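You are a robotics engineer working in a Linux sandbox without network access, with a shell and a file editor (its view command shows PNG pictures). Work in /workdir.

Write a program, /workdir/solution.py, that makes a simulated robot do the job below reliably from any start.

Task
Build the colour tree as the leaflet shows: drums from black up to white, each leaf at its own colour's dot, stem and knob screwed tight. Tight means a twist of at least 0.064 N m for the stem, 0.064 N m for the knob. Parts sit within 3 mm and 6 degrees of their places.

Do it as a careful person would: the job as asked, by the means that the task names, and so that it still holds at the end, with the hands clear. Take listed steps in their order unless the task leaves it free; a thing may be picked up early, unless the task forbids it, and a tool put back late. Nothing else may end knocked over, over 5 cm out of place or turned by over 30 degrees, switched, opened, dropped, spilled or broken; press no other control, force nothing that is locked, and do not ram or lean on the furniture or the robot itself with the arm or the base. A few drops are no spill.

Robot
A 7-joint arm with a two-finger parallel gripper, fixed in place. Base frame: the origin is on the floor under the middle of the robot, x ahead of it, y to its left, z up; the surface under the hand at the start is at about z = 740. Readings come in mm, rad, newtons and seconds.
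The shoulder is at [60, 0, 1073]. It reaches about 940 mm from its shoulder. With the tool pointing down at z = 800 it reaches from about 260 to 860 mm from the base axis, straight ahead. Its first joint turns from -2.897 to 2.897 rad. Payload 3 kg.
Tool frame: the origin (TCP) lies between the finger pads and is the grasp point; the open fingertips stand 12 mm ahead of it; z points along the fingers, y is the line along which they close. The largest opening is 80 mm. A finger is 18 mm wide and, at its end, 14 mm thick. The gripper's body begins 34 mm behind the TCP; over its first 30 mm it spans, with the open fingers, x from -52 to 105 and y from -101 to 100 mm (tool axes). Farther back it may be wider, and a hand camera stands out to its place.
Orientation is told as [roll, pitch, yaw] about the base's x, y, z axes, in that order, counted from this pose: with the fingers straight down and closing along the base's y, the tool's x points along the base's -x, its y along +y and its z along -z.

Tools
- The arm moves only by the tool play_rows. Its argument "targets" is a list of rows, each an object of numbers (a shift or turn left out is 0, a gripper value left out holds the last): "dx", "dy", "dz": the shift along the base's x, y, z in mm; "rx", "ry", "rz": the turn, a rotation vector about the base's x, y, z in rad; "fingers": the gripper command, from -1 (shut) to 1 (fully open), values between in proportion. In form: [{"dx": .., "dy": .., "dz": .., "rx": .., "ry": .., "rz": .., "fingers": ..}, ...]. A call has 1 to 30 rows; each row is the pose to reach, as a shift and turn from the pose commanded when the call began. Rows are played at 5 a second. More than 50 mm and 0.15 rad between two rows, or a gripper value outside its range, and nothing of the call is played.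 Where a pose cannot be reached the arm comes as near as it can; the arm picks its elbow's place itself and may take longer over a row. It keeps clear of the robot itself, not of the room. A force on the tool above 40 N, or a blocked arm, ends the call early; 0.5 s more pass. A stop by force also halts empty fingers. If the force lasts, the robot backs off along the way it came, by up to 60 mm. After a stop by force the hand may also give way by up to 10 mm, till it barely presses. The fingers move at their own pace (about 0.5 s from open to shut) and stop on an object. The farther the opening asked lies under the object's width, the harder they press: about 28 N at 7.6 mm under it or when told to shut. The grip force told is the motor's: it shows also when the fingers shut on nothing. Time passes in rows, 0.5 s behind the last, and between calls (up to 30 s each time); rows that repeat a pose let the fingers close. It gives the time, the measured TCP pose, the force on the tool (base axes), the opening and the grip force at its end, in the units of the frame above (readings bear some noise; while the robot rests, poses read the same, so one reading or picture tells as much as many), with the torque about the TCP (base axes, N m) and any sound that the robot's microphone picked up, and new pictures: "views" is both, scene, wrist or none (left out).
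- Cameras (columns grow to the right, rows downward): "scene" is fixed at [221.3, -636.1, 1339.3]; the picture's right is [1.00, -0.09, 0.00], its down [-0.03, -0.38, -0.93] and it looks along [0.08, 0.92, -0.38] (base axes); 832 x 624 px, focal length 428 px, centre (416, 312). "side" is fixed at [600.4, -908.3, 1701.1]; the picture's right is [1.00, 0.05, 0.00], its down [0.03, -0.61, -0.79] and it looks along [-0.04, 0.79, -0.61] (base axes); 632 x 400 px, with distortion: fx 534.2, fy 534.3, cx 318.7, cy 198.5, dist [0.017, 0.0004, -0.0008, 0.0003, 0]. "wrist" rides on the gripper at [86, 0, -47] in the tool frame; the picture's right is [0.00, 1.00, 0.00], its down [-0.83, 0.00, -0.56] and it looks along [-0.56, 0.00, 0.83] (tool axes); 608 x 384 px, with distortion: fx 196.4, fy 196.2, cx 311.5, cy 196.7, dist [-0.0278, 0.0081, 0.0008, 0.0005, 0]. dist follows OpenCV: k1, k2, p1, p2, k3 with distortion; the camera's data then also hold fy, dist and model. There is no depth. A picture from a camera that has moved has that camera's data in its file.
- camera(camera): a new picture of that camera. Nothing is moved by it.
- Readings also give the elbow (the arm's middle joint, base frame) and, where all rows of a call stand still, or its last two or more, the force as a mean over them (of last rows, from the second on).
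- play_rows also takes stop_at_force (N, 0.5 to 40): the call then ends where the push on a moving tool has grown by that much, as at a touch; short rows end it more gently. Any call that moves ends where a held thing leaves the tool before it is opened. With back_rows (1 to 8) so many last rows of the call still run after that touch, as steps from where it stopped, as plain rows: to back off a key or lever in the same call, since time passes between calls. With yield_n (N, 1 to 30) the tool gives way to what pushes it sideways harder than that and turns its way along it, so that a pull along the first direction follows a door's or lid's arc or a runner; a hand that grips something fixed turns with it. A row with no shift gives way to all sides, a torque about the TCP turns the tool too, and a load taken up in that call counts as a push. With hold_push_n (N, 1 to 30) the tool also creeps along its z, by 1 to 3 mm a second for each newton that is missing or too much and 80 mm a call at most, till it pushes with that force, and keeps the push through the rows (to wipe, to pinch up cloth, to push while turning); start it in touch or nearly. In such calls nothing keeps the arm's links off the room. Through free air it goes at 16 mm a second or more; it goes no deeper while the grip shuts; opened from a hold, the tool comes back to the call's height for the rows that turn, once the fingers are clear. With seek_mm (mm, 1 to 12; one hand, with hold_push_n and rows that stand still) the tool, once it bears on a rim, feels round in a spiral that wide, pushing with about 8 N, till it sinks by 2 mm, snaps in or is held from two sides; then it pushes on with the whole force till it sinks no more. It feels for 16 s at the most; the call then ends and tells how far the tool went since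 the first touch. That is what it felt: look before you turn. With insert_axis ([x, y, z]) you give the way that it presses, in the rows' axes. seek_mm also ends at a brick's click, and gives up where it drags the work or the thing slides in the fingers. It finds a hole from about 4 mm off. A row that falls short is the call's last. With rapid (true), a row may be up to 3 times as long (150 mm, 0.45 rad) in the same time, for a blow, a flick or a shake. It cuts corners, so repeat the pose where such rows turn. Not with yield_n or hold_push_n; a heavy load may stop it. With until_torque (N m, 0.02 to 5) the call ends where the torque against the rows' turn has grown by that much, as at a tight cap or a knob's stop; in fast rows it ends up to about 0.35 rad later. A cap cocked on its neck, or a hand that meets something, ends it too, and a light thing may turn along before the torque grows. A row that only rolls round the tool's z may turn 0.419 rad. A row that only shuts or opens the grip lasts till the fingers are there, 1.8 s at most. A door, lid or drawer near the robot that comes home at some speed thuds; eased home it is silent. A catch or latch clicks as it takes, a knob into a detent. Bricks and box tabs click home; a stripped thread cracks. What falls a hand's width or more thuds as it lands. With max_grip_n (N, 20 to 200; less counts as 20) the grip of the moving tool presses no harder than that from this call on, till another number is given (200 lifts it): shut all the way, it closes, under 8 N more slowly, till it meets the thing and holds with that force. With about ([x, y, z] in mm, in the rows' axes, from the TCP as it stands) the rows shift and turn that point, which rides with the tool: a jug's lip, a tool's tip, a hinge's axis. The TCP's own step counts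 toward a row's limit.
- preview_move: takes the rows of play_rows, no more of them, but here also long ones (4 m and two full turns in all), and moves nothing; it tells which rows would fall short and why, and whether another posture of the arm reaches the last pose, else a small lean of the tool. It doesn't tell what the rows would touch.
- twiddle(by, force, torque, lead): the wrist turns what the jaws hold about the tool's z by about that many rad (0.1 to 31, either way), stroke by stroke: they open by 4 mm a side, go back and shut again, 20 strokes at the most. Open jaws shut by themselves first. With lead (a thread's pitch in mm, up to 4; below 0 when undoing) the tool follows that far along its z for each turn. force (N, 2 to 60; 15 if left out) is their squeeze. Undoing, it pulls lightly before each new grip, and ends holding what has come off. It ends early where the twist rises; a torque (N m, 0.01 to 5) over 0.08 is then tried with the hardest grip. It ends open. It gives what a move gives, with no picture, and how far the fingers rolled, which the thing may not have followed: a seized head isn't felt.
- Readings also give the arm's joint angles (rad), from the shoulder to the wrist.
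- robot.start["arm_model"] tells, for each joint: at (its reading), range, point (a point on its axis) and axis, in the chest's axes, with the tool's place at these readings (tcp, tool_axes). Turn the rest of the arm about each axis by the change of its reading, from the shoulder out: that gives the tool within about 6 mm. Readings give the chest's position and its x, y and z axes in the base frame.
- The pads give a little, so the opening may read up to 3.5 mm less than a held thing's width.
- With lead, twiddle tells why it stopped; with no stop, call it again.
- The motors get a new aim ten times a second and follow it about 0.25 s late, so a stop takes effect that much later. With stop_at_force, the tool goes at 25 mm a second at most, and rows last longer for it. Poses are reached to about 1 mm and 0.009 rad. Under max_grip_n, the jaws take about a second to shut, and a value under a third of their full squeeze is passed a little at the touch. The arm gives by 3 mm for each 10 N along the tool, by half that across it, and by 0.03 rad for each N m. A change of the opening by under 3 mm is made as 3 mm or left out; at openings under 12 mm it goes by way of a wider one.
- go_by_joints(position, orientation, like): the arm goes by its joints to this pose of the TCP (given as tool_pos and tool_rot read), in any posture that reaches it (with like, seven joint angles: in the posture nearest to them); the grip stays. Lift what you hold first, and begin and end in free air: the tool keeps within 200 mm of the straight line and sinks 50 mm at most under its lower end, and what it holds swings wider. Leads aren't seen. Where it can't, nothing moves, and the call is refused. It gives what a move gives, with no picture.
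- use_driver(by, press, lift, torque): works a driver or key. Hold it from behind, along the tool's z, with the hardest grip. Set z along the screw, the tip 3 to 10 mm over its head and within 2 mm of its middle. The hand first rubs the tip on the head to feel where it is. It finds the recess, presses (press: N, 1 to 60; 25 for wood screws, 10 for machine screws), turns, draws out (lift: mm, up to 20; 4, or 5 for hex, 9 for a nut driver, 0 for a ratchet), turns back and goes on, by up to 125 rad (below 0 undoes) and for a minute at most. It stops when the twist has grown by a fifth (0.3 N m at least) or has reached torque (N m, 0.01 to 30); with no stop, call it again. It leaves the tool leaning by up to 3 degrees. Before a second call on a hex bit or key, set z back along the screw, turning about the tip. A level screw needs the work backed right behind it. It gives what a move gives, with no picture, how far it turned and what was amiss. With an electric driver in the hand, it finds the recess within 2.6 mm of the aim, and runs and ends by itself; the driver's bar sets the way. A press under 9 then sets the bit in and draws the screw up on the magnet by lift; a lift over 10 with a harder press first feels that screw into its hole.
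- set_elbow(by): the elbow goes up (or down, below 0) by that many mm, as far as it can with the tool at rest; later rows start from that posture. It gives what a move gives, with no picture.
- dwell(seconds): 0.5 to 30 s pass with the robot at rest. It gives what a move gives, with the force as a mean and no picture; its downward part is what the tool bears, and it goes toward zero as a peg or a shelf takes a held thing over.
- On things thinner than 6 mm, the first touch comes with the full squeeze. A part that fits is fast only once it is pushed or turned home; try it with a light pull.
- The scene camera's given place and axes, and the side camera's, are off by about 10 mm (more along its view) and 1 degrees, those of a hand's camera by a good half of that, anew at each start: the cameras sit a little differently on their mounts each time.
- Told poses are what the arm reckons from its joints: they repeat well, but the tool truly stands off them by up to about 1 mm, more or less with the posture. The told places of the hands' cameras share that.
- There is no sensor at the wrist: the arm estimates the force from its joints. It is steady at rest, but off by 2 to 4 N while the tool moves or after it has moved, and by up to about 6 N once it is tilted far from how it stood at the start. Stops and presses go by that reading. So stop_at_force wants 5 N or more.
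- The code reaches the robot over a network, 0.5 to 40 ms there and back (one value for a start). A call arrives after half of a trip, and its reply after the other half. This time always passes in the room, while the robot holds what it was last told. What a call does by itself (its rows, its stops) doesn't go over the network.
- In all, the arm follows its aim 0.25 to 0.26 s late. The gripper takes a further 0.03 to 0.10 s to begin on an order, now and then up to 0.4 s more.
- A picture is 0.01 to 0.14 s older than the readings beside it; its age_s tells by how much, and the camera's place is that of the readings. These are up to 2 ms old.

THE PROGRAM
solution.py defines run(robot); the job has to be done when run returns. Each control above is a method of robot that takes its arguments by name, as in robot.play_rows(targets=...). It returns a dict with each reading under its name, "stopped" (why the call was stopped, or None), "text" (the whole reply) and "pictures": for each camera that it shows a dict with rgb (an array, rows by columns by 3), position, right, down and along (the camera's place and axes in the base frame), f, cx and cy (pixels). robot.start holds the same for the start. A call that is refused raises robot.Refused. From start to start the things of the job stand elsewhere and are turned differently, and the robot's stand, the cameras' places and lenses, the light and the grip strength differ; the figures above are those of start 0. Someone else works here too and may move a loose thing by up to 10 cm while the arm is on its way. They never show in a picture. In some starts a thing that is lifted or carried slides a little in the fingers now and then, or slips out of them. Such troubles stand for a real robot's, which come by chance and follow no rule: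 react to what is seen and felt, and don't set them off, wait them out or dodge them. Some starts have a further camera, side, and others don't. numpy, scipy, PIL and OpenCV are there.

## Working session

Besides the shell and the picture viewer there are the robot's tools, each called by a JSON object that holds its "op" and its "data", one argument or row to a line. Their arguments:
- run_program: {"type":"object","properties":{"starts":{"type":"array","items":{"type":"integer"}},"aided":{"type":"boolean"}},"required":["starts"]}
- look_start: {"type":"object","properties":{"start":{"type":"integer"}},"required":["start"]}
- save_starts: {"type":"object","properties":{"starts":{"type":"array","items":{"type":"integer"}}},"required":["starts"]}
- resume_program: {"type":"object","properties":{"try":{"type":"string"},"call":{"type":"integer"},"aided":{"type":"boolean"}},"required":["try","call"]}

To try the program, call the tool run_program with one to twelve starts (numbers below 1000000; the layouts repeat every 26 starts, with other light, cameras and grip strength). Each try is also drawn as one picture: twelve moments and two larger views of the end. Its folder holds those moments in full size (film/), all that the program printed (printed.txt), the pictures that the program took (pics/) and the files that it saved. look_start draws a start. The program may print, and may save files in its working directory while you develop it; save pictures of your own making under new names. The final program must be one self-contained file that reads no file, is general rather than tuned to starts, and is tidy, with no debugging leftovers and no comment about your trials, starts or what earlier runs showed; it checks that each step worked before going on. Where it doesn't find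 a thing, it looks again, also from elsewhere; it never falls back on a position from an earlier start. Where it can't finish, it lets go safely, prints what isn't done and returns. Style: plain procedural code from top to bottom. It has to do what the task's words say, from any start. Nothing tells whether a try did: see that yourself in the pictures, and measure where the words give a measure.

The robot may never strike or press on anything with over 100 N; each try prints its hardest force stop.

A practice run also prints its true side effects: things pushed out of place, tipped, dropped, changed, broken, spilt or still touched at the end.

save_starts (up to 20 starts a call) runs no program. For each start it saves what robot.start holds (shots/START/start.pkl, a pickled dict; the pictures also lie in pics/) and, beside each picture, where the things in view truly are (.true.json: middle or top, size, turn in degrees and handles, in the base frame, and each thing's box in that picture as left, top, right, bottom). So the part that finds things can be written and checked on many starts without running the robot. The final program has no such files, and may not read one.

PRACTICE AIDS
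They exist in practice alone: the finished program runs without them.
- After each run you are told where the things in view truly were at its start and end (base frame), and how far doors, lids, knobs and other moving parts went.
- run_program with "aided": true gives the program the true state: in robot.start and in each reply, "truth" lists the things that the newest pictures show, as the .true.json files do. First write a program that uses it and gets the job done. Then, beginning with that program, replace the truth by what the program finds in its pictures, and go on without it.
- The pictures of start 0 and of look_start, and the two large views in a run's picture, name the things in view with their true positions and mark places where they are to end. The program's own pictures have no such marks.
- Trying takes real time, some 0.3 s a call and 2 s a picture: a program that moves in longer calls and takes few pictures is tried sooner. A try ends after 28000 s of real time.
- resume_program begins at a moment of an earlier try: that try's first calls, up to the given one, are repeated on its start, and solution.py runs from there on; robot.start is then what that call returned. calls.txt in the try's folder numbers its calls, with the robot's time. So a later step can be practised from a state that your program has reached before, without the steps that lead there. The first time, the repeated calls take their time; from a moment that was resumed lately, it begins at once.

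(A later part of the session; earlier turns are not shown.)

{"op": "run_program", "data": {
  "starts": [135,136,137,138,139,140,141,142,143,144]
}}

```text
start 135: the program ran to its end; ended at 1274 s after 608 calls; force stops 0; side effects: none; picture: runs/060_start135/film.png
truly, at the start (base frame, mm): red colour leaf middle [731.0, 231.0, 813.0], turned -162.0 degrees; orange colour leaf middle [407.0, 591.0, 813.0], turned -160.0 degrees; yellow colour leaf middle [754.0, 159.0, 813.0], turned -162.0 degrees; lime colour leaf middle [447.0, 484.0, 813.0], turned -160.0 degrees; green colour leaf middle [394.0, 626.0, 813.0], turned -160.0 degrees; teal colour leaf middle [750.0, 197.0, 813.0], turned -162.0 degrees; light blue colour leaf middle [434.0, 520.0, 813.0], turned -160.0 degrees; dark blue colour leaf middle [765.0, 122.0, 813.0], turned -162.0 degrees; purple colour leaf middle [719.0, 267.0, 813.0], turned -162.0 degrees; pink colour leaf middle [421.0, 555.0, 813.0], turned -160.0 degrees; black drum middle [626.0, 60.0, 752.0], turned 68.0 degrees; dark grey drum middle [394.0, 257.0, 752.0], turned -56.0 degrees; mid grey drum middle [185.0, 457.0, 752.0], turned -148.0 degrees; pale grey drum middle [489.0, 159.0, 752.0], turned -176.0 degrees; white drum middle [316.0, 384.0, 752.0], turned -127.0 degrees; crown disc middle [705.0, -39.0, 747.0], turned 4.0 degrees
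truly, at the end (base frame, mm): red colour leaf middle [512.0, 300.0, 817.0], turned -135.0 degrees; orange colour leaf middle [548.0, 282.0, 817.0], turned -99.0 degrees; yellow colour leaf middle [588.0, 288.0, 817.0], turned -63.0 degrees; lime colour leaf middle [616.0, 317.0, 817.0], turned -27.0 degrees; green colour leaf middle [622.0, 357.0, 817.0], turned 9.0 degrees; teal colour leaf middle [597.0, 386.0, 817.0], turned 45.0 degrees; light blue colour leaf middle [568.0, 410.0, 817.0], turned 81.0 degrees; dark blue colour leaf middle [529.0, 404.0, 817.0], turned 117.0 degrees; purple colour leaf middle [501.0, 375.0, 817.0], turned 153.0 degrees; pink colour leaf middle [493.0, 336.0, 817.0], turned -171.0 degrees; black drum middle [558.0, 346.0, 776.0], turned 96.0 degrees; dark grey drum middle [558.0, 347.0, 800.0], turned -59.0 degrees; mid grey drum middle [558.0, 347.0, 824.0], turned 171.0 degrees; pale grey drum middle [558.0, 347.0, 848.0], turned -161.0 degrees; white drum middle [557.0, 346.0, 871.0], turned -149.0 degrees; crown disc middle [557.0, 346.0, 890.0], turned 47.0 degrees
The colour tree is built.

start 136: the program ran to its end; ended at 1191 s after 583 calls; force stops 0; side effects: none; picture: runs/060_start136/film.png
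truly, at the start (base frame, mm): red colour leaf middle [750.0, 237.0, 813.0], turned -123.0 degrees; orange colour leaf middle [406.0, 584.0, 813.0], turned -141.0 degrees; yellow colour leaf middle [814.0, 196.0, 813.0], turned -123.0 degrees; lime colour leaf middle [477.0, 495.0, 813.0], turned -141.0 degrees; green colour leaf middle [382.0, 613.0, 813.0], turned -141.0 degrees; teal colour leaf middle [787.0, 223.0, 813.0], turned -123.0 degrees; light blue colour leaf middle [454.0, 524.0, 813.0], turned -141.0 degrees; dark blue colour leaf middle [846.0, 175.0, 813.0], turned -123.0 degrees; purple colour leaf middle [718.0, 258.0, 813.0], turned -123.0 degrees; pink colour leaf middle [430.0, 554.0, 813.0], turned -141.0 degrees; black drum middle [624.0, 142.0, 752.0], turned 66.0 degrees; dark grey drum middle [255.0, 422.0, 752.0], turned 113.0 degrees; mid grey drum middle [163.0, 502.0, 752.0], turned -40.0 degrees; pale grey drum middle [471.0, 196.0, 752.0], turned -37.0 degrees; white drum middle [283.0, 493.0, 752.0], turned 105.0 degrees; crown disc middle [727.0, 95.0, 747.0], turned 176.0 degrees
truly, at the end (base frame, mm): red colour leaf middle [512.0, 301.0, 817.0], turned -136.0 degrees; orange colour leaf middle [548.0, 283.0, 817.0], turned -100.0 degrees; yellow colour leaf middle [588.0, 288.0, 817.0], turned -64.0 degrees; lime colour leaf middle [617.0, 316.0, 817.0], turned -28.0 degrees; green colour leaf middle [624.0, 356.0, 817.0], turned 8.0 degrees; teal colour leaf middle [600.0, 386.0, 817.0], turned 44.0 degrees; light blue colour leaf middle [571.0, 411.0, 817.0], turned 80.0 degrees; dark blue colour leaf middle [531.0, 405.0, 817.0], turned 116.0 degrees; purple colour leaf middle [502.0, 377.0, 817.0], turned 152.0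 degrees; pink colour leaf middle [495.0, 337.0, 817.0], turned -172.0 degrees; black drum middle [559.0, 346.0, 776.0], turned 88.0 degrees; dark grey drum middle [559.0, 346.0, 800.0], turned 82.0 degrees; mid grey drum middle [559.0, 347.0, 824.0], turned -88.0 degrees; pale grey drum middle [559.0, 347.0, 848.0], turned -28.0 degrees; white drum middle [559.0, 346.0, 871.0], turned 75.0 degrees; crown disc middle [560.0, 346.0, 890.0], turned -159.0 degrees
The colour tree is built.

start 137: the program ran to its end; ended at 1515 s after 761 calls; force stops 0; side effects: none; picture: runs/060_start137/film.png
truly, at the start (base frame, mm): red colour leaf middle [786.0, 225.0, 813.0], turned -138.0 degrees; orange colour leaf middle [438.0, 682.0, 813.0], turned -148.0 degrees; yellow colour leaf middle [836.0, 168.0, 813.0], turned -138.0 degrees; lime colour leaf middle [498.0, 585.0, 813.0], turned -148.0 degrees; green colour leaf middle [418.0, 714.0, 813.0], turned -148.0 degrees; teal colour leaf middle [817.0, 202.0, 813.0], turned -138.0 degrees; light blue colour leaf middle [478.0, 618.0, 813.0], turned -148.0 degrees; dark blue colour leaf middle [862.0, 140.0, 813.0], turned -138.0 degrees; purple colour leaf middle [761.0, 254.0, 813.0], turned -138.0 degrees; pink colour leaf middle [458.0, 650.0, 813.0], turned -148.0 degrees; black drum middle [644.0, 101.0, 752.0], turned 104.0 degrees; dark grey drum middle [407.0, 312.0, 752.0], turned -163.0 degrees; mid grey drum middle [214.0, 617.0, 752.0], turned -115.0 degrees; pale grey drum middle [689.0, 195.0, 752.0], turned 3.0 degrees; white drum middle [388.0, 515.0, 752.0], turned -13.0 degrees; crown disc middle [760.0, 70.0, 747.0], turned -162.0 degrees
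truly, at the end (base frame, mm): red colour leaf middle [548.0, 335.0, 817.0], turned -135.0 degrees; orange colour leaf middle [583.0, 317.0, 817.0], turned -99.0 degrees; yellow colour leaf middle [623.0, 323.0, 817.0], turned -63.0 degrees; lime colour leaf middle [652.0, 352.0, 817.0], turned -27.0 degrees; green colour leaf middle [658.0, 392.0, 817.0], turned 9.0 degrees; teal colour leaf middle [634.0, 421.0, 817.0], turned 45.0 degrees; light blue colour leaf middle [604.0, 446.0, 817.0], turned 81.0 degrees; dark blue colour leaf middle [564.0, 440.0, 817.0], turned 117.0 degrees; purple colour leaf middle [536.0, 411.0, 817.0], turned 153.0 degrees; pink colour leaf middle [530.0, 371.0, 817.0], turned -171.0 degrees; black drum middle [593.0, 381.0, 776.0], turned 122.0 degrees; dark grey drum middle [593.0, 381.0, 800.0], turned -168.0 degrees; mid grey drum middle [594.0, 382.0, 824.0], turned -158.0 degrees; pale grey drum middle [594.0, 381.0, 848.0], turned 66.0 degrees; white drum middle [593.0, 381.0, 871.0], turned -35.0 degrees; crown disc middle [593.0, 381.0, 890.0], turned -123.0 degrees
The colour tree is built.

start 138: the program ran to its end; ended at 1693 s after 837 calls; force stops 0; side effects: none; picture: runs/060_start138/film.png
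truly, at the start (base frame, mm): red colour leaf middle [830.0, 170.0, 813.0], turned -150.0 degrees; orange colour leaf middle [482.0, 554.0, 813.0], turned -132.0 degrees; yellow colour leaf middle [868.0, 105.0, 813.0], turned -150.0 degrees; lime colour leaf middle [567.0, 477.0, 813.0], turned -132.0 degrees; green colour leaf middle [454.0, 579.0, 813.0], turned -132.0 degrees; teal colour leaf middle [857.0, 142.0, 813.0], turned -150.0 degrees; light blue colour leaf middle [539.0, 503.0, 813.0], turned -132.0 degrees; dark blue colour leaf middle [887.0, 72.0, 813.0], turned -150.0 degrees; purple colour leaf middle [811.0, 203.0, 813.0], turned -150.0 degrees; pink colour leaf middle [511.0, 528.0, 813.0], turned -132.0 degrees; black drum middle [731.0, 68.0, 752.0], turned 55.0 degrees; dark grey drum middle [440.0, 300.0, 752.0], turned 58.0 degrees; mid grey drum middle [480.0, 371.0, 752.0], turned 108.0 degrees; pale grey drum middle [604.0, 133.0, 752.0], turned 170.0 degrees; white drum middle [380.0, 465.0, 752.0], turned -73.0 degrees; crown disc middle [801.0, -60.0, 747.0], turned -159.0 degrees
truly, at the end (base frame, mm): red colour leaf middle [618.0, 265.0, 817.0], turned -132.0 degrees; orange colour leaf middle [654.0, 249.0, 817.0], turned -96.0 degrees; yellow colour leaf middle [694.0, 256.0, 817.0], turned -60.0 degrees; lime colour leaf middle [721.0, 286.0, 817.0], turned -24.0 degrees; green colour leaf middle [725.0, 326.0, 817.0], turned 12.0 degrees; teal colour leaf middle [699.0, 355.0, 817.0], turned 48.0 degrees; light blue colour leaf middle [668.0, 378.0, 817.0], turned 84.0 degrees; dark blue colour leaf middle [629.0, 369.0, 817.0], turned 120.0 degrees; purple colour leaf middle [602.0, 340.0, 817.0], turned 156.0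 degrees; pink colour leaf middle [597.0, 300.0, 817.0], turned -168.0 degrees; black drum middle [662.0, 314.0, 776.0], turned 76.0 degrees; dark grey drum middle [662.0, 314.0, 800.0], turned 50.0 degrees; mid grey drum middle [662.0, 313.0, 824.0], turned 93.0 degrees; pale grey drum middle [661.0, 313.0, 848.0], turned -177.0 degrees; white drum middle [662.0, 313.0, 871.0], turned -101.0 degrees; crown disc middle [661.0, 313.0, 890.0], turned -128.0 degrees
Stopped: the knob could not be picked up.
Not done: knob

start 139: the program ran to its end; ended at 1361 s after 660 calls; force stops 0; side effects: none; picture: runs/060_start139/film.png
truly, at the start (base frame, mm): red colour leaf middle [796.0, 224.0, 813.0], turned -114.0 degrees; orange colour leaf middle [474.0, 605.0, 813.0], turned -106.0 degrees; yellow colour leaf middle [866.0, 193.0, 813.0], turned -114.0 degrees; lime colour leaf middle [583.0, 573.0, 813.0], turned -106.0 degrees; green colour leaf middle [437.0, 616.0, 813.0], turned -106.0 degrees; teal colour leaf middle [834.0, 216.0, 813.0], turned -114.0 degrees; light blue colour leaf middle [547.0, 584.0, 813.0], turned -106.0 degrees; dark blue colour leaf middle [900.0, 177.0, 813.0], turned -114.0 degrees; purple colour leaf middle [762.0, 240.0, 813.0], turned -114.0 degrees; pink colour leaf middle [510.0, 594.0, 813.0], turned -106.0 degrees; black drum middle [638.0, 112.0, 752.0], turned -136.0 degrees; dark grey drum middle [463.0, 455.0, 752.0], turned -98.0 degrees; mid grey drum middle [349.0, 442.0, 752.0], turned -98.0 degrees; pale grey drum middle [535.0, 141.0, 752.0], turned -173.0 degrees; white drum middle [426.0, 331.0, 752.0], turned -80.0 degrees; crown disc middle [726.0, 13.0, 747.0], turned -20.0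 degrees
truly, at the end (base frame, mm): red colour leaf middle [582.0, 299.0, 817.0], turned -133.0 degrees; orange colour leaf middle [618.0, 281.0, 817.0], turned -97.0 degrees; yellow colour leaf middle [658.0, 289.0, 817.0], turned -61.0 degrees; lime colour leaf middle [686.0, 318.0, 817.0], turned -25.0 degrees; green colour leaf middle [691.0, 358.0, 817.0], turned 11.0 degrees; teal colour leaf middle [666.0, 387.0, 817.0], turned 47.0 degrees; light blue colour leaf middle [635.0, 410.0, 817.0], turned 83.0 degrees; dark blue colour leaf middle [595.0, 403.0, 817.0], turned 119.0 degrees; purple colour leaf middle [568.0, 374.0, 817.0], turned 155.0 degrees; pink colour leaf middle [563.0, 334.0, 817.0], turned -169.0 degrees; black drum middle [627.0, 346.0, 776.0], turned -94.0 degrees; dark grey drum middle [627.0, 347.0, 800.0], turned -116.0 degrees; mid grey drum middle [627.0, 346.0, 824.0], turned -124.0 degrees; pale grey drum middle [627.0, 346.0, 848.0], turned -159.0 degrees; white drum middle [627.0, 346.0, 871.0], turned -91.0 degrees; crown disc middle [627.0, 346.0, 890.0], turned 3.0 degrees
The colour tree is built.

start 140: the program ran to its end; ended at 1190 s after 583 calls; force stops 0; side effects: none; picture: runs/060_start140/film.png
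truly, at the start (base frame, mm): red colour leaf middle [670.0, 143.0, 813.0], turned -152.0 degrees; orange colour leaf middle [326.0, 532.0, 813.0], turned -149.0 degrees; yellow colour leaf middle [706.0, 76.0, 813.0], turned -152.0 degrees; lime colour leaf middle [386.0, 435.0, 813.0], turned -149.0 degrees; green colour leaf middle [307.0, 565.0, 813.0], turned -149.0 degrees; teal colour leaf middle [695.0, 113.0, 813.0], turned -152.0 degrees; light blue colour leaf middle [366.0, 468.0, 813.0], turned -149.0 degrees; dark blue colour leaf middle [724.0, 42.0, 813.0], turned -152.0 degrees; purple colour leaf middle [652.0, 176.0, 813.0], turned -152.0 degrees; pink colour leaf middle [346.0, 500.0, 813.0], turned -149.0 degrees; black drum middle [531.0, -28.0, 752.0], turned 43.0 degrees; dark grey drum middle [300.0, 234.0, 752.0], turned -101.0 degrees; mid grey drum middle [237.0, 397.0, 752.0], turned 48.0 degrees; pale grey drum middle [462.0, 16.0, 752.0], turned 70.0 degrees; white drum middle [320.0, 326.0, 752.0], turned -103.0 degrees; crown disc middle [859.0, 30.0, 747.0], turned -64.0 degrees
truly, at the end (base frame, mm): red colour leaf middle [442.0, 231.0, 817.0], turned -136.0 degrees; orange colour leaf middle [477.0, 212.0, 817.0], turned -101.0 degrees; yellow colour leaf middle [517.0, 216.0, 817.0], turned -64.0 degrees; lime colour leaf middle [545.0, 244.0, 817.0], turned -28.0 degrees; green colour leaf middle [553.0, 283.0, 817.0], turned 8.0 degrees; teal colour leaf middle [529.0, 314.0, 817.0], turned 43.0 degrees; light blue colour leaf middle [500.0, 339.0, 817.0], turned 80.0 degrees; dark blue colour leaf middle [460.0, 334.0, 817.0], turned 116.0 degrees; purple colour leaf middle [432.0, 306.0, 817.0], turned 152.0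 degrees; pink colour leaf middle [425.0, 267.0, 817.0], turned -172.0 degrees; black drum middle [488.0, 275.0, 776.0], turned 79.0 degrees; dark grey drum middle [488.0, 275.0, 800.0], turned -114.0 degrees; mid grey drum middle [489.0, 275.0, 824.0], turned 21.0 degrees; pale grey drum middle [489.0, 275.0, 848.0], turned 100.0 degrees; white drum middle [489.0, 275.0, 871.0], turned -123.0 degrees; crown disc middle [489.0, 275.0, 890.0], turned 34.0 degrees
The colour tree is built.

start 141: the program ran to its end; ended at 1273 s after 614 calls; force stops 0; side effects: none; picture: runs/060_start141/film.png
truly, at the start (base frame, mm): red colour leaf middle [749.0, 168.0, 813.0], turned -147.0 degrees; orange colour leaf middle [382.0, 585.0, 813.0], turned -140.0 degrees; yellow colour leaf middle [790.0, 104.0, 813.0], turned -147.0 degrees; lime colour leaf middle [456.0, 498.0, 813.0], turned -140.0 degrees; green colour leaf middle [358.0, 613.0, 813.0], turned -140.0 degrees; teal colour leaf middle [777.0, 141.0, 813.0], turned -147.0 degrees; light blue colour leaf middle [432.0, 527.0, 813.0], turned -140.0 degrees; dark blue colour leaf middle [811.0, 72.0, 813.0], turned -147.0 degrees; purple colour leaf middle [728.0, 200.0, 813.0], turned -147.0 degrees; pink colour leaf middle [407.0, 556.0, 813.0], turned -140.0 degrees; black drum middle [588.0, -44.0, 752.0], turned 8.0 degrees; dark grey drum middle [364.0, 201.0, 752.0], turned -2.0 degrees; mid grey drum middle [143.0, 477.0, 752.0], turned -32.0 degrees; pale grey drum middle [483.0, 148.0, 752.0], turned 129.0 degrees; white drum middle [273.0, 419.0, 752.0], turned 86.0 degrees; crown disc middle [569.0, 88.0, 747.0], turned 37.0 degrees
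truly, at the end (base frame, mm): red colour leaf middle [476.0, 265.0, 817.0], turned -135.0 degrees; orange colour leaf middle [512.0, 247.0, 817.0], turned -99.0 degrees; yellow colour leaf middle [552.0, 254.0, 817.0], turned -63.0 degrees; lime colour leaf middle [580.0, 282.0, 817.0], turned -27.0 degrees; green colour leaf middle [586.0, 322.0, 817.0], turned 9.0 degrees; teal colour leaf middle [563.0, 351.0, 817.0], turned 45.0 degrees; light blue colour leaf middle [533.0, 376.0, 817.0], turned 81.0 degrees; dark blue colour leaf middle [493.0, 369.0, 817.0], turned 117.0 degrees; purple colour leaf middle [465.0, 340.0, 817.0], turned 153.0 degrees; pink colour leaf middle [458.0, 301.0, 817.0], turned -171.0 degrees; black drum middle [522.0, 311.0, 776.0], turned 47.0 degrees; dark grey drum middle [522.0, 311.0, 800.0], turned -1.0 degrees; mid grey drum middle [522.0, 311.0, 824.0], turned -78.0 degrees; pale grey drum middle [522.0, 311.0, 848.0], turned 141.0 degrees; white drum middle [523.0, 311.0, 871.0], turned 57.0 degrees; crown disc middle [523.0, 311.0, 890.0], turned 57.0 degrees
The colour tree is built.

start 142: the program ran to its end; ended at 1179 s after 617 calls; force stops 0; side effects: tree knob on the floor; picture: runs/060_start142/film.png
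truly, at the start (base frame, mm): red colour leaf middle [658.0, 238.0, 813.0], turned -106.0 degrees; orange colour leaf middle [314.0, 546.0, 813.0], turned -126.0 degrees; yellow colour leaf middle [731.0, 217.0, 813.0], turned -106.0 degrees; lime colour leaf middle [406.0, 480.0, 813.0], turned -126.0 degrees; green colour leaf middle [283.0, 568.0, 813.0], turned -126.0 degrees; teal colour leaf middle [697.0, 236.0, 813.0], turned -106.0 degrees; light blue colour leaf middle [376.0, 502.0, 813.0], turned -126.0 degrees; dark blue colour leaf middle [768.0, 207.0, 813.0], turned -106.0 degrees; purple colour leaf middle [622.0, 248.0, 813.0], turned -106.0 degrees; pink colour leaf middle [345.0, 524.0, 813.0], turned -126.0 degrees; black drum middle [443.0, 123.0, 752.0], turned 119.0 degrees; dark grey drum middle [303.0, 273.0, 752.0], turned -58.0 degrees; mid grey drum middle [123.0, 542.0, 752.0], turned 126.0 degrees; pale grey drum middle [546.0, 144.0, 752.0], turned -149.0 degrees; white drum middle [215.0, 407.0, 752.0], turned 39.0 degrees; crown disc middle [660.0, 48.0, 747.0], turned -8.0 degrees
truly, at the end (base frame, mm): red colour leaf middle [442.0, 301.0, 817.0], turned -135.0 degrees; orange colour leaf middle [477.0, 282.0, 817.0], turned -99.0 degrees; yellow colour leaf middle [517.0, 288.0, 817.0], turned -63.0 degrees; lime colour leaf middle [545.0, 317.0, 817.0], turned -27.0 degrees; green colour leaf middle [550.0, 357.0, 817.0], turned 9.0 degrees; teal colour leaf middle [527.0, 386.0, 817.0], turned 45.0 degrees; light blue colour leaf middle [497.0, 410.0, 817.0], turned 81.0 degrees; dark blue colour leaf middle [457.0, 404.0, 817.0], turned 117.0 degrees; purple colour leaf middle [430.0, 375.0, 817.0], turned 153.0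 degrees; pink colour leaf middle [423.0, 336.0, 817.0], turned -171.0 degrees; black drum middle [487.0, 346.0, 776.0], turned 140.0 degrees; dark grey drum middle [488.0, 347.0, 800.0], turned -66.0 degrees; mid grey drum middle [488.0, 346.0, 824.0], turned 82.0 degrees; pale grey drum middle [487.0, 346.0, 848.0], turned -126.0 degrees; white drum middle [487.0, 346.0, 871.0], turned 9.0 degrees; crown disc middle [487.0, 346.0, 890.0], turned 26.0 degrees
Stopped: the knob was not found.
Not done: knob

start 143: the program ran to its end; ended at 1193 s after 588 calls; force stops 0; side effects: none; picture: runs/060_start143/film.png
truly, at the start (base frame, mm): red colour leaf middle [612.0, 340.0, 813.0], turned -123.0 degrees; orange colour leaf middle [235.0, 713.0, 813.0], turned -126.0 degrees; yellow colour leaf middle [676.0, 298.0, 813.0], turned -123.0 degrees; lime colour leaf middle [328.0, 646.0, 813.0], turned -126.0 degrees; green colour leaf middle [204.0, 735.0, 813.0], turned -126.0 degrees; teal colour leaf middle [649.0, 326.0, 813.0], turned -123.0 degrees; light blue colour leaf middle [297.0, 668.0, 813.0], turned -126.0 degrees; dark blue colour leaf middle [708.0, 277.0, 813.0], turned -123.0 degrees; purple colour leaf middle [581.0, 361.0, 813.0], turned -123.0 degrees; pink colour leaf middle [266.0, 691.0, 813.0], turned -126.0 degrees; black drum middle [464.0, 180.0, 752.0], turned -25.0 degrees; dark grey drum middle [207.0, 387.0, 752.0], turned 102.0 degrees; mid grey drum middle [111.0, 694.0, 752.0], turned 12.0 degrees; pale grey drum middle [464.0, 284.0, 752.0], turned -180.0 degrees; white drum middle [115.0, 474.0, 752.0], turned 101.0 degrees; crown disc middle [536.0, 110.0, 747.0], turned -123.0 degrees
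truly, at the end (base frame, mm): red colour leaf middle [335.0, 406.0, 817.0], turned -135.0 degrees; orange colour leaf middle [371.0, 387.0, 817.0], turned -100.0 degrees; yellow colour leaf middle [411.0, 394.0, 817.0], turned -64.0 degrees; lime colour leaf middle [439.0, 422.0, 817.0], turned -28.0 degrees; green colour leaf middle [446.0, 461.0, 817.0], turned 9.0 degrees; teal colour leaf middle [422.0, 492.0, 817.0], turned 44.0 degrees; light blue colour leaf middle [392.0, 516.0, 817.0], turned 81.0 degrees; dark blue colour leaf middle [352.0, 510.0, 817.0], turned 116.0 degrees; purple colour leaf middle [324.0, 482.0, 817.0], turned 153.0 degrees; pink colour leaf middle [317.0, 442.0, 817.0], turned -171.0 degrees; black drum middle [382.0, 451.0, 776.0], turned 6.0 degrees; dark grey drum middle [382.0, 451.0, 800.0], turned 86.0 degrees; mid grey drum middle [382.0, 452.0, 824.0], turned -57.0 degrees; pale grey drum middle [381.0, 452.0, 848.0], turned -161.0 degrees; white drum middle [382.0, 452.0, 871.0], turned 73.0 degrees; crown disc middle [382.0, 451.0, 890.0], turned -82.0 degrees
The colour tree is built.

start 144: the program ran to its end; ended at 1197 s after 580 calls; force stops 0; side effects: none; picture: runs/060_start144/film.png
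truly, at the start (base frame, mm): red colour leaf middle [765.0, 102.0, 813.0], turned -166.0 degrees; orange colour leaf middle [316.0, 432.0, 813.0], turned -108.0 degrees; yellow colour leaf middle [783.0, 28.0, 813.0], turned -166.0 degrees; lime colour leaf middle [424.0, 396.0, 813.0], turned -108.0 degrees; green colour leaf middle [280.0, 444.0, 813.0], turned -108.0 degrees; teal colour leaf middle [782.0, 67.0, 813.0], turned -166.0 degrees; light blue colour leaf middle [388.0, 408.0, 813.0], turned -108.0 degrees; dark blue colour leaf middle [792.0, -9.0, 813.0], turned -166.0 degrees; purple colour leaf middle [756.0, 139.0, 813.0], turned -166.0 degrees; pink colour leaf middle [352.0, 420.0, 813.0], turned -108.0 degrees; black drum middle [565.0, -49.0, 752.0], turned 136.0 degrees; dark grey drum middle [335.0, 257.0, 752.0], turned -37.0 degrees; mid grey drum middle [162.0, 424.0, 752.0], turned 113.0 degrees; pale grey drum middle [607.0, 46.0, 752.0], turned 142.0 degrees; white drum middle [252.0, 314.0, 752.0], turned 23.0 degrees; crown disc middle [675.0, -135.0, 747.0], turned 82.0 degrees
truly, at the end (base frame, mm): red colour leaf middle [477.0, 194.0, 817.0], turned -135.0 degrees; orange colour leaf middle [512.0, 176.0, 817.0], turned -99.0 degrees; yellow colour leaf middle [552.0, 182.0, 817.0], turned -63.0 degrees; lime colour leaf middle [581.0, 211.0, 817.0], turned -27.0 degrees; green colour leaf middle [587.0, 250.0, 817.0], turned 9.0 degrees; teal colour leaf middle [562.0, 280.0, 817.0], turned 45.0 degrees; light blue colour leaf middle [533.0, 304.0, 817.0], turned 81.0 degrees; dark blue colour leaf middle [493.0, 298.0, 817.0], turned 117.0 degrees; purple colour leaf middle [464.0, 270.0, 817.0], turned 153.0 degrees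; pink colour leaf middle [458.0, 230.0, 817.0], turned -171.0 degrees; black drum middle [523.0, 240.0, 776.0], turned 171.0 degrees; dark grey drum middle [523.0, 241.0, 800.0], turned -55.0 degrees; mid grey drum middle [522.0, 240.0, 824.0], turned 49.0 degrees; pale grey drum middle [522.0, 240.0, 848.0], turned 164.0 degrees; white drum middle [522.0, 240.0, 871.0], turned -9.0 degrees; crown disc middle [522.0, 240.0, 890.0], turned 122.0 degrees
The colour tree is built.
```

View /workdir/runs/060_start138/film.png

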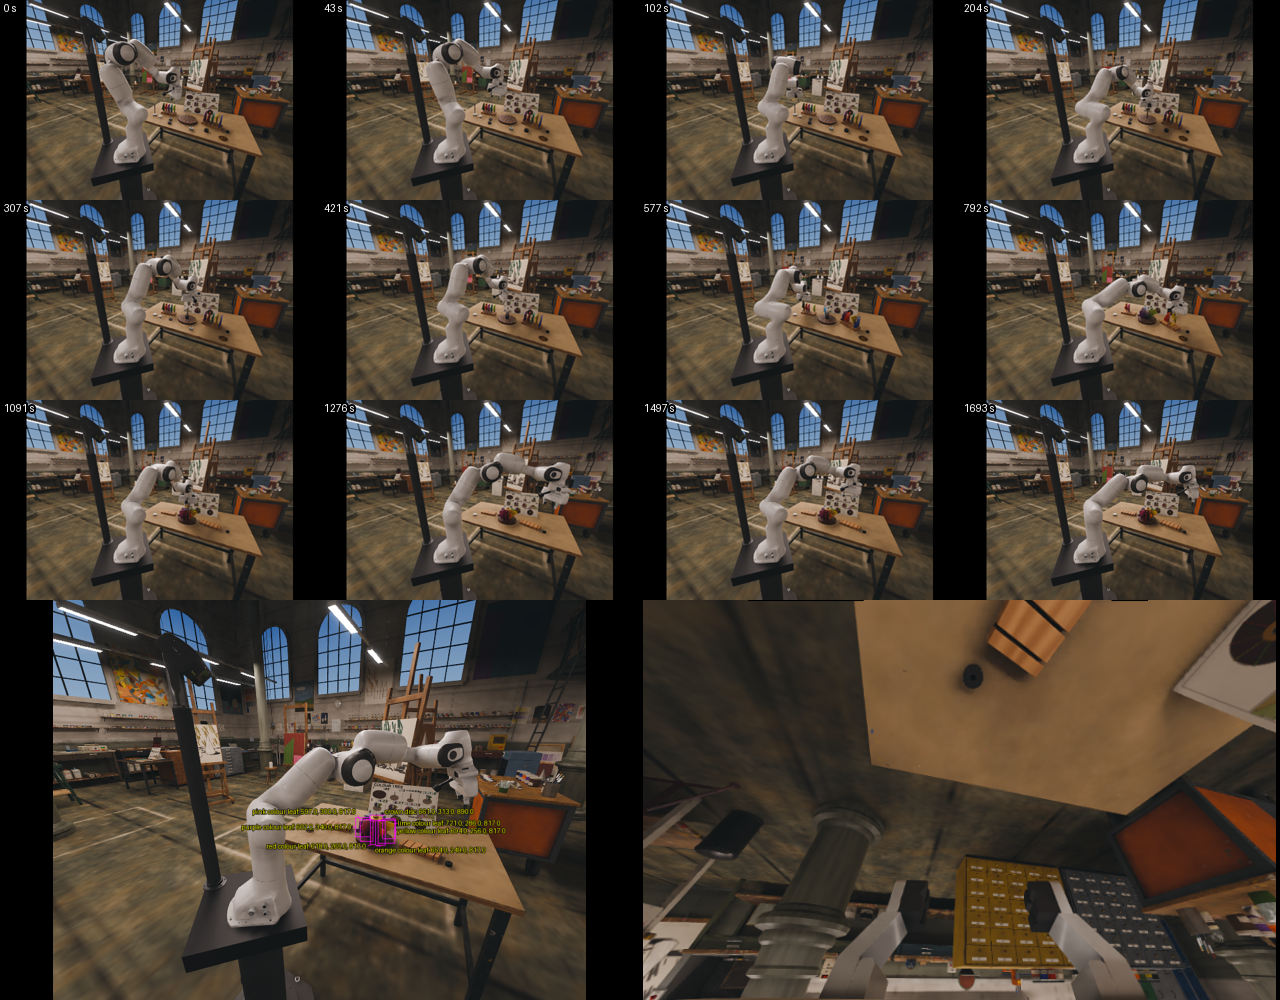

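```bash
cd /workdir && ls runs/060_start138 && tail -n 130 runs/060_start138/calls.txt | cut -c1-200 | head -40; ls runs/060_start138/pics | tail -50
```

```text
calls.txt
film
film.png
pics
printed.txt
solution.py
708 1327.2 s go_by_joints
709 1328.8 s play_rows
710 1334.7 s play_rows
711 1336.7 s play_rows
712 1347.1 s play_rows
713 1349.8 s play_rows
714 1351.2 s play_rows
715 1354.5 s play_rows
716 1358.5 s play_rows
717 1361.8 s play_rows
718 1363.0 s play_rows
719 1365.3 s play_rows
720 1367.6 s go_by_joints
721 1368.8 s play_rows
722 1371.3 s play_rows
723 1372.4 s play_rows
724 1374.2 s play_rows
725 1375.5 s play_rows
726 1378.1 s play_rows
727 1380.2 s play_rows
728 1383.1 s play_rows
729 1384.4 s play_rows
730 1386.4 s play_rows
731 1387.3 s play_rows
732 1388.7 s go_by_joints
733 1390.1 s play_rows
734 1392.0 s play_rows
735 1393.1 s play_rows
736 1394.9 s play_rows
737 1396.0 s play_rows
738 1407.9 s play_rows
739 1409.9 s play_rows
740 1416.5 s play_rows
741 1419.8 s play_rows
742 1421.8 s play_rows
743 1428.3 s play_rows
744 1430.5 s play_rows
745 1432.0 s play_rows
746 1437.0 s play_rows
747 1438.3 s play_rows
831_wrist.json
831_wrist.png
833_wrist.json
833_wrist.png
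835_wrist.json
835_wrist.png
838_wrist.json
838_wrist.png
841_wrist.json
841_wrist.png
845_wrist.json
845_wrist.png
847_wrist.json
847_wrist.png
850_wrist.json
850_wrist.png
852_wrist.json
852_wrist.png
855_wrist.json
855_wrist.png
858_wrist.json
858_wrist.png
860_wrist.json
860_wrist.png
862_wrist.json
862_wrist.png
864_wrist.json
864_wrist.png
867_wrist.json
867_wrist.png
869_wrist.json
869_wrist.png
871_wrist.json
871_wrist.png
873_wrist.json
873_wrist.png
875_wrist.json
875_wrist.png
878_wrist.json
878_wrist.png
881_wrist.json
881_wrist.png
886_wrist.json
886_wrist.png
888_wrist.json
888_wrist.png
891_wrist.json
891_wrist.png
892_wrist.json
892_wrist.png
```

```bash
cd /workdir && grep -n "def " solution.py | sed -n 55,200p | awk -F'def ' '{printf "%s%s  ", $1, $2}' | sed 's/([^)]*)://g' | fold -w 200; echo; awk '$1>=560' runs/060_start138/calls.txt | grep -v play_rows | head -40; ls runs/060_start138/pics | grep png | awk -F_ '$1>590{printf "%s ",$1}'
```

```text
573:survey  583:outline  592:edge_strength  600:best_shift  611:fit_round  633:unlike_table  641:covered  653:blobs  668:shade  683:colour_fits  690:find_round_parts  710:named  726:find_leaflet  742:
shows_hole  749:fit_stem_end  765:hue_and_saturation  772:likeness  781:colour_volume  793:match_leaf  816:slots_apart  825:rack_slot  830:top_edge  834:find_leaves  853:        misfit  874:leaf_pose 
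 880:standing  885:leaf_boxes  892:bearing  897:pierce  907:leaf_corners  916:fit_leaf_sideways  940:fit_leaf_lengthwise  974:fit_leaf  980:colour_name  989:place_of  995:known_pose  999:grip_point  1
003:rack_of  1009:disc  1013:obstacles(but=()):  1034:room_without  1041:clearances  1051:table_edge  1063:roomiest_attitude(p, opening, but, pitches, blocked=(), drawbacks=lambda attitudes: 0):  1076
:take_stock(views=(), but=None):  1092:holding  1096:sight_round  1105:pick_round  1143:check_base  1156:over_middle  1163:foot_in_hand  1167:sight_held_round  1182:thread_on  1221:let_go  1227:screw_
tight  1244:set_down  1255:fit_stem  1267:rim_step  1274:tops_the_stack  1285:fit_on_stem  1296:fit_knob  1307:round_evidence  1314:taken_by_others  1322:tinted_places  1338:fit_loose_round  1347:    
cost  1373:knob_outline  1389:fit_loose_knob  1391:    cost  1408:find_loose_round  1422:righting_pitch  1431:stand_up  1438:    by_sides  1442:    by_ends  1467:recover_round  1487:changes  1497:alon
g_stem  1503:stem_clearness  1516:find_loose_stem  1520:    change_at  1527:    explained  1542:pick_loose_stem  1571:right_in_fingers  1588:facing  1593:sight_leaf  1609:grip_standing_leaf  1622:grip
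_leaf  1630:lift_leaf  1637:move_rack  1642:rack_paths  1659:plan_steering  1669:    cost  1689:steer_rack  1703:pick_leaf  1705:    spare  1733:leaf_in_hand  1737:over_slot  1744:corner_depth  1748:s
teepest_tilt  1757:feel_corner  1768:slip_into_slot  1782:stands_upright  1804:fit_leaf_in_base  1825:on_leaf  1831:leaf_points  1838:leaf_rim  1851:leaf_evidence  1861:leaf_coloured_places  1872:fit_
loose_leaf  1879:    area_cost  1889:    rim_cost  1913:edge_grip  1922:all_grips  1941:opening_for  1945:fingertip_height  1949:ease  1957:best_grip  1973:way_out  1977:    ways_of_those_above  1991:
take_loose_leaf  2012:flat_axes  2017:resting_places  2036:lay_leaf_down  2069:sight_flat_leaf  2080:    sharpness  2094:overhangs  2102:swing_down  2109:take_from_side  2131:another_leaf_at  2142:fin
d_loose_leaf  2159:recover_leaf  2197:put_back  2212:install  2225:missing_leaves  2232:plant_leaves  2243:withdraw  2254:run  
571 1039.4 s go_by_joints
597 1071.0 s go_by_joints
618 1100.8 s go_by_joints
637 1139.6 s go_by_joints
649 1162.1 s go_by_joints
667 1221.0 s go_by_joints
675 1249.0 s go_by_joints
680 1256.3 s go_by_joints
684 1261.5 s go_by_joints
690 1272.6 s go_by_joints
708 1327.2 s go_by_joints
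720 1367.6 s go_by_joints
732 1388.7 s go_by_joints
750 1447.5 s go_by_joints
758 1475.0 s go_by_joints
763 1483.8 s go_by_joints
767 1489.0 s go_by_joints
772 1498.0 s go_by_joints
790 1552.4 s go_by_joints
802 1591.8 s go_by_joints
811 1608.2 s go_by_joints
829 1662.1 s go_by_joints
593 597 602 605 608 611 615 619 622 631 640 645 646 655 667 669 671 672 683 686 688 690 693 695 699 701 703 705 708 711 714 718 721 722 726 728 731 735 737 741 744 746 748 750 753 756 760 762 766 767 770 773 775 777 779 781 785 787 789 791 795 798 800 804 807 808 812 814 817 821 823 827 829 831 833 835 838 841 845 847 850 852 855 858 860 862 864 867 869 871 873 875 878 881 886 888 891 892 
```

```bash
cd /workdir && ls src dev | head -150; cat dev/lib.py; cat mk.sh
```

```text
dev:
b5.py
base.py
cal0.py
cal1.py
cal_s0.npy
chk.py
clean_v1.py
clean_v2.py
dbg.py
e1.py
e2.py
e3.py
e4.py
e5.py
ed.py
fk.py
flip.py
g1.py
g10.py
g11.py
g12.py
g13.py
g2.py
g3.py
g4.py
g5.py
g5_cases.pkl
g6.py
g9.py
geo.py
h1.py
h2.py
h3.py
h4.py
hv.py
k1.py
lean.py
lib.py
log.txt
m1.py
m2.py
m3.py
m4.py
m5.py
mkstate.py
mkstate2.py
n1.py
n2.py
n3.py
n4.py
r1.py
r10.py
r11.py
r2.py
r3.py
r4.py
r5.py
r6.py
r7.py
r8.py
r9.py
s1.py
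s2.py
s3.py
s4.py
s5.py
s6.py
s7.py
s8.py
s9.py
seed.py
slips.py
src_bak1
src_bak10
src_bak2
src_bak3
src_bak4
src_bak5
src_bak6
src_bak7
src_bak8
src_bak9
st.py
st38.py
stemlib.py
t1.py
t2.py
t3.py
t4.py
t5.py
t6.py
t7.py
t8.py
t_stemend.py
vis0.py
x1.py
x2.py
x3.py
x30.py
x31.py
x32.py
x33.py
x34.py
x35.py
x36.py
x37.py
x38.py
x4.py
x40.py
x41.py
x42.py
x43.py
x44.py
x45.py
x5.py
x6.py
x7.py
y1.py
y2.py
y3.py
y4.py

src:
00_head.py
10_geo.py
15_move.py
20_base.py
30_survey.py
40_round.py
50_leaves.py
60_room.py
70_rounds.py
75_strays.py
77_stem.py
80_planting.py
85_fallen.py
90_main.py
import sys, glob, pickle, json, os, time
sys.path.insert(0,'/workdir/dev')
import numpy as np
from PIL import Image
from geo import sheet, truth
np.set_printoptions(suppress=True,precision=3,linewidth=200)
def trace(*a): print(*[np.round(x,3) if isinstance(x,(np.ndarray,float,np.floating)) else x for x in a])
for _f in sorted(glob.glob('/workdir/src/[0-9]*.py')): exec(compile(open(_f).read(),_f,'exec'))
job.mount=np.zeros(7)
def save(im,path='/workdir/v/a.png',g=1.0,k=1):
    im=np.clip(np.asarray(im,float),0,255); im=(255*(im/255)**g).astype(np.uint8)
    if k!=1: im=cv2.resize(im,None,fx=k,fy=k,interpolation=cv2.INTER_CUBIC)
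    Image.fromarray(im).save(path)
def loadv(f):
    d=pickle.load(open(f,'rb')); d['rgb']=d['rgb'].astype(np.float32); return SimpleNamespace(**d)
def loadrun(r):
    vs=[loadv(f) for f in sorted(glob.glob(f'/workdir/runs/{r}/view*.pkl'))]
    m=[v for v in vs if v.base is not None]
    if m: job.mount=np.r_[m[0].mount,0][:7]; job.base=m[0].base
    return vs
def show(vs,out='/workdir/v/a.png',cols=3,scale=1): sheet([(v.rgb if hasattr(v,'rgb') else v).clip(0,255).astype(np.uint8) for v in vs],out,cols,scale)
def table_colour(vs):
    ring=at_height(job.base,TABLE)+135*heading(np.arange(90)*np.pi/45)
    job.table_colour=np.median(np.concatenate([colours_at(v,ring)[in_sight(v,ring)] for v in vs[1:6]]),0)
def truth_of(vs):
    T={}
    for v in vs:
        for t in v.truth or []: T[t['name'].replace(' colour leaf','')]=t
    return T
R10=sorted(r for r in os.listdir('/workdir/runs') if r[:3]=='010')
def setup(r):
    vs=loadrun(r); table_colour(vs)
    dots=np.median([colours_at(v,dot_places(job.base)) for v in vs[:5]],0)
    job.hues=dict(zip(DOTS,hue_and_saturation(dots)[0])); return vs
def true_leaf(t):
    a=np.radians(t['yaw']); return np.array([*(np.array(t['centre'])-heading(a)*t['size'][0]/2)[:2],a])
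def overlay(v,name,pose,box=(100,384,230,390),k=3):
    im=cv2.resize((255*(v.rgb/255)**0.7).astype(np.uint8),None,fx=k,fy=k,interpolation=cv2.INTER_CUBIC)
    eye=(camera_pose(v)[0]-pose[0])@pose[1]
    for x,z in leaf_corners(name,eye):
        for y in (-1,1):
            a,b=((project(v,pose[0]+np.array([[x,2*y,z],[x,4*y,z]])@pose[1].T)+0.5)*k-0.5)
            cv2.line(im,tuple((a*16).astype(int)),tuple((b*16).astype(int)),(255,255,255),1,cv2.LINE_AA,4)
    return im[box[0]*k:box[1]*k,box[2]*k:box[3]*k]
#!/bin/bash
# mk.sh [experiment]  : builds solution.py with the debug helpers
cd /workdir; cat src/[0-9]*.py dev/dbg.py $1 > solution.py; python3 -m py_compile solution.py
```

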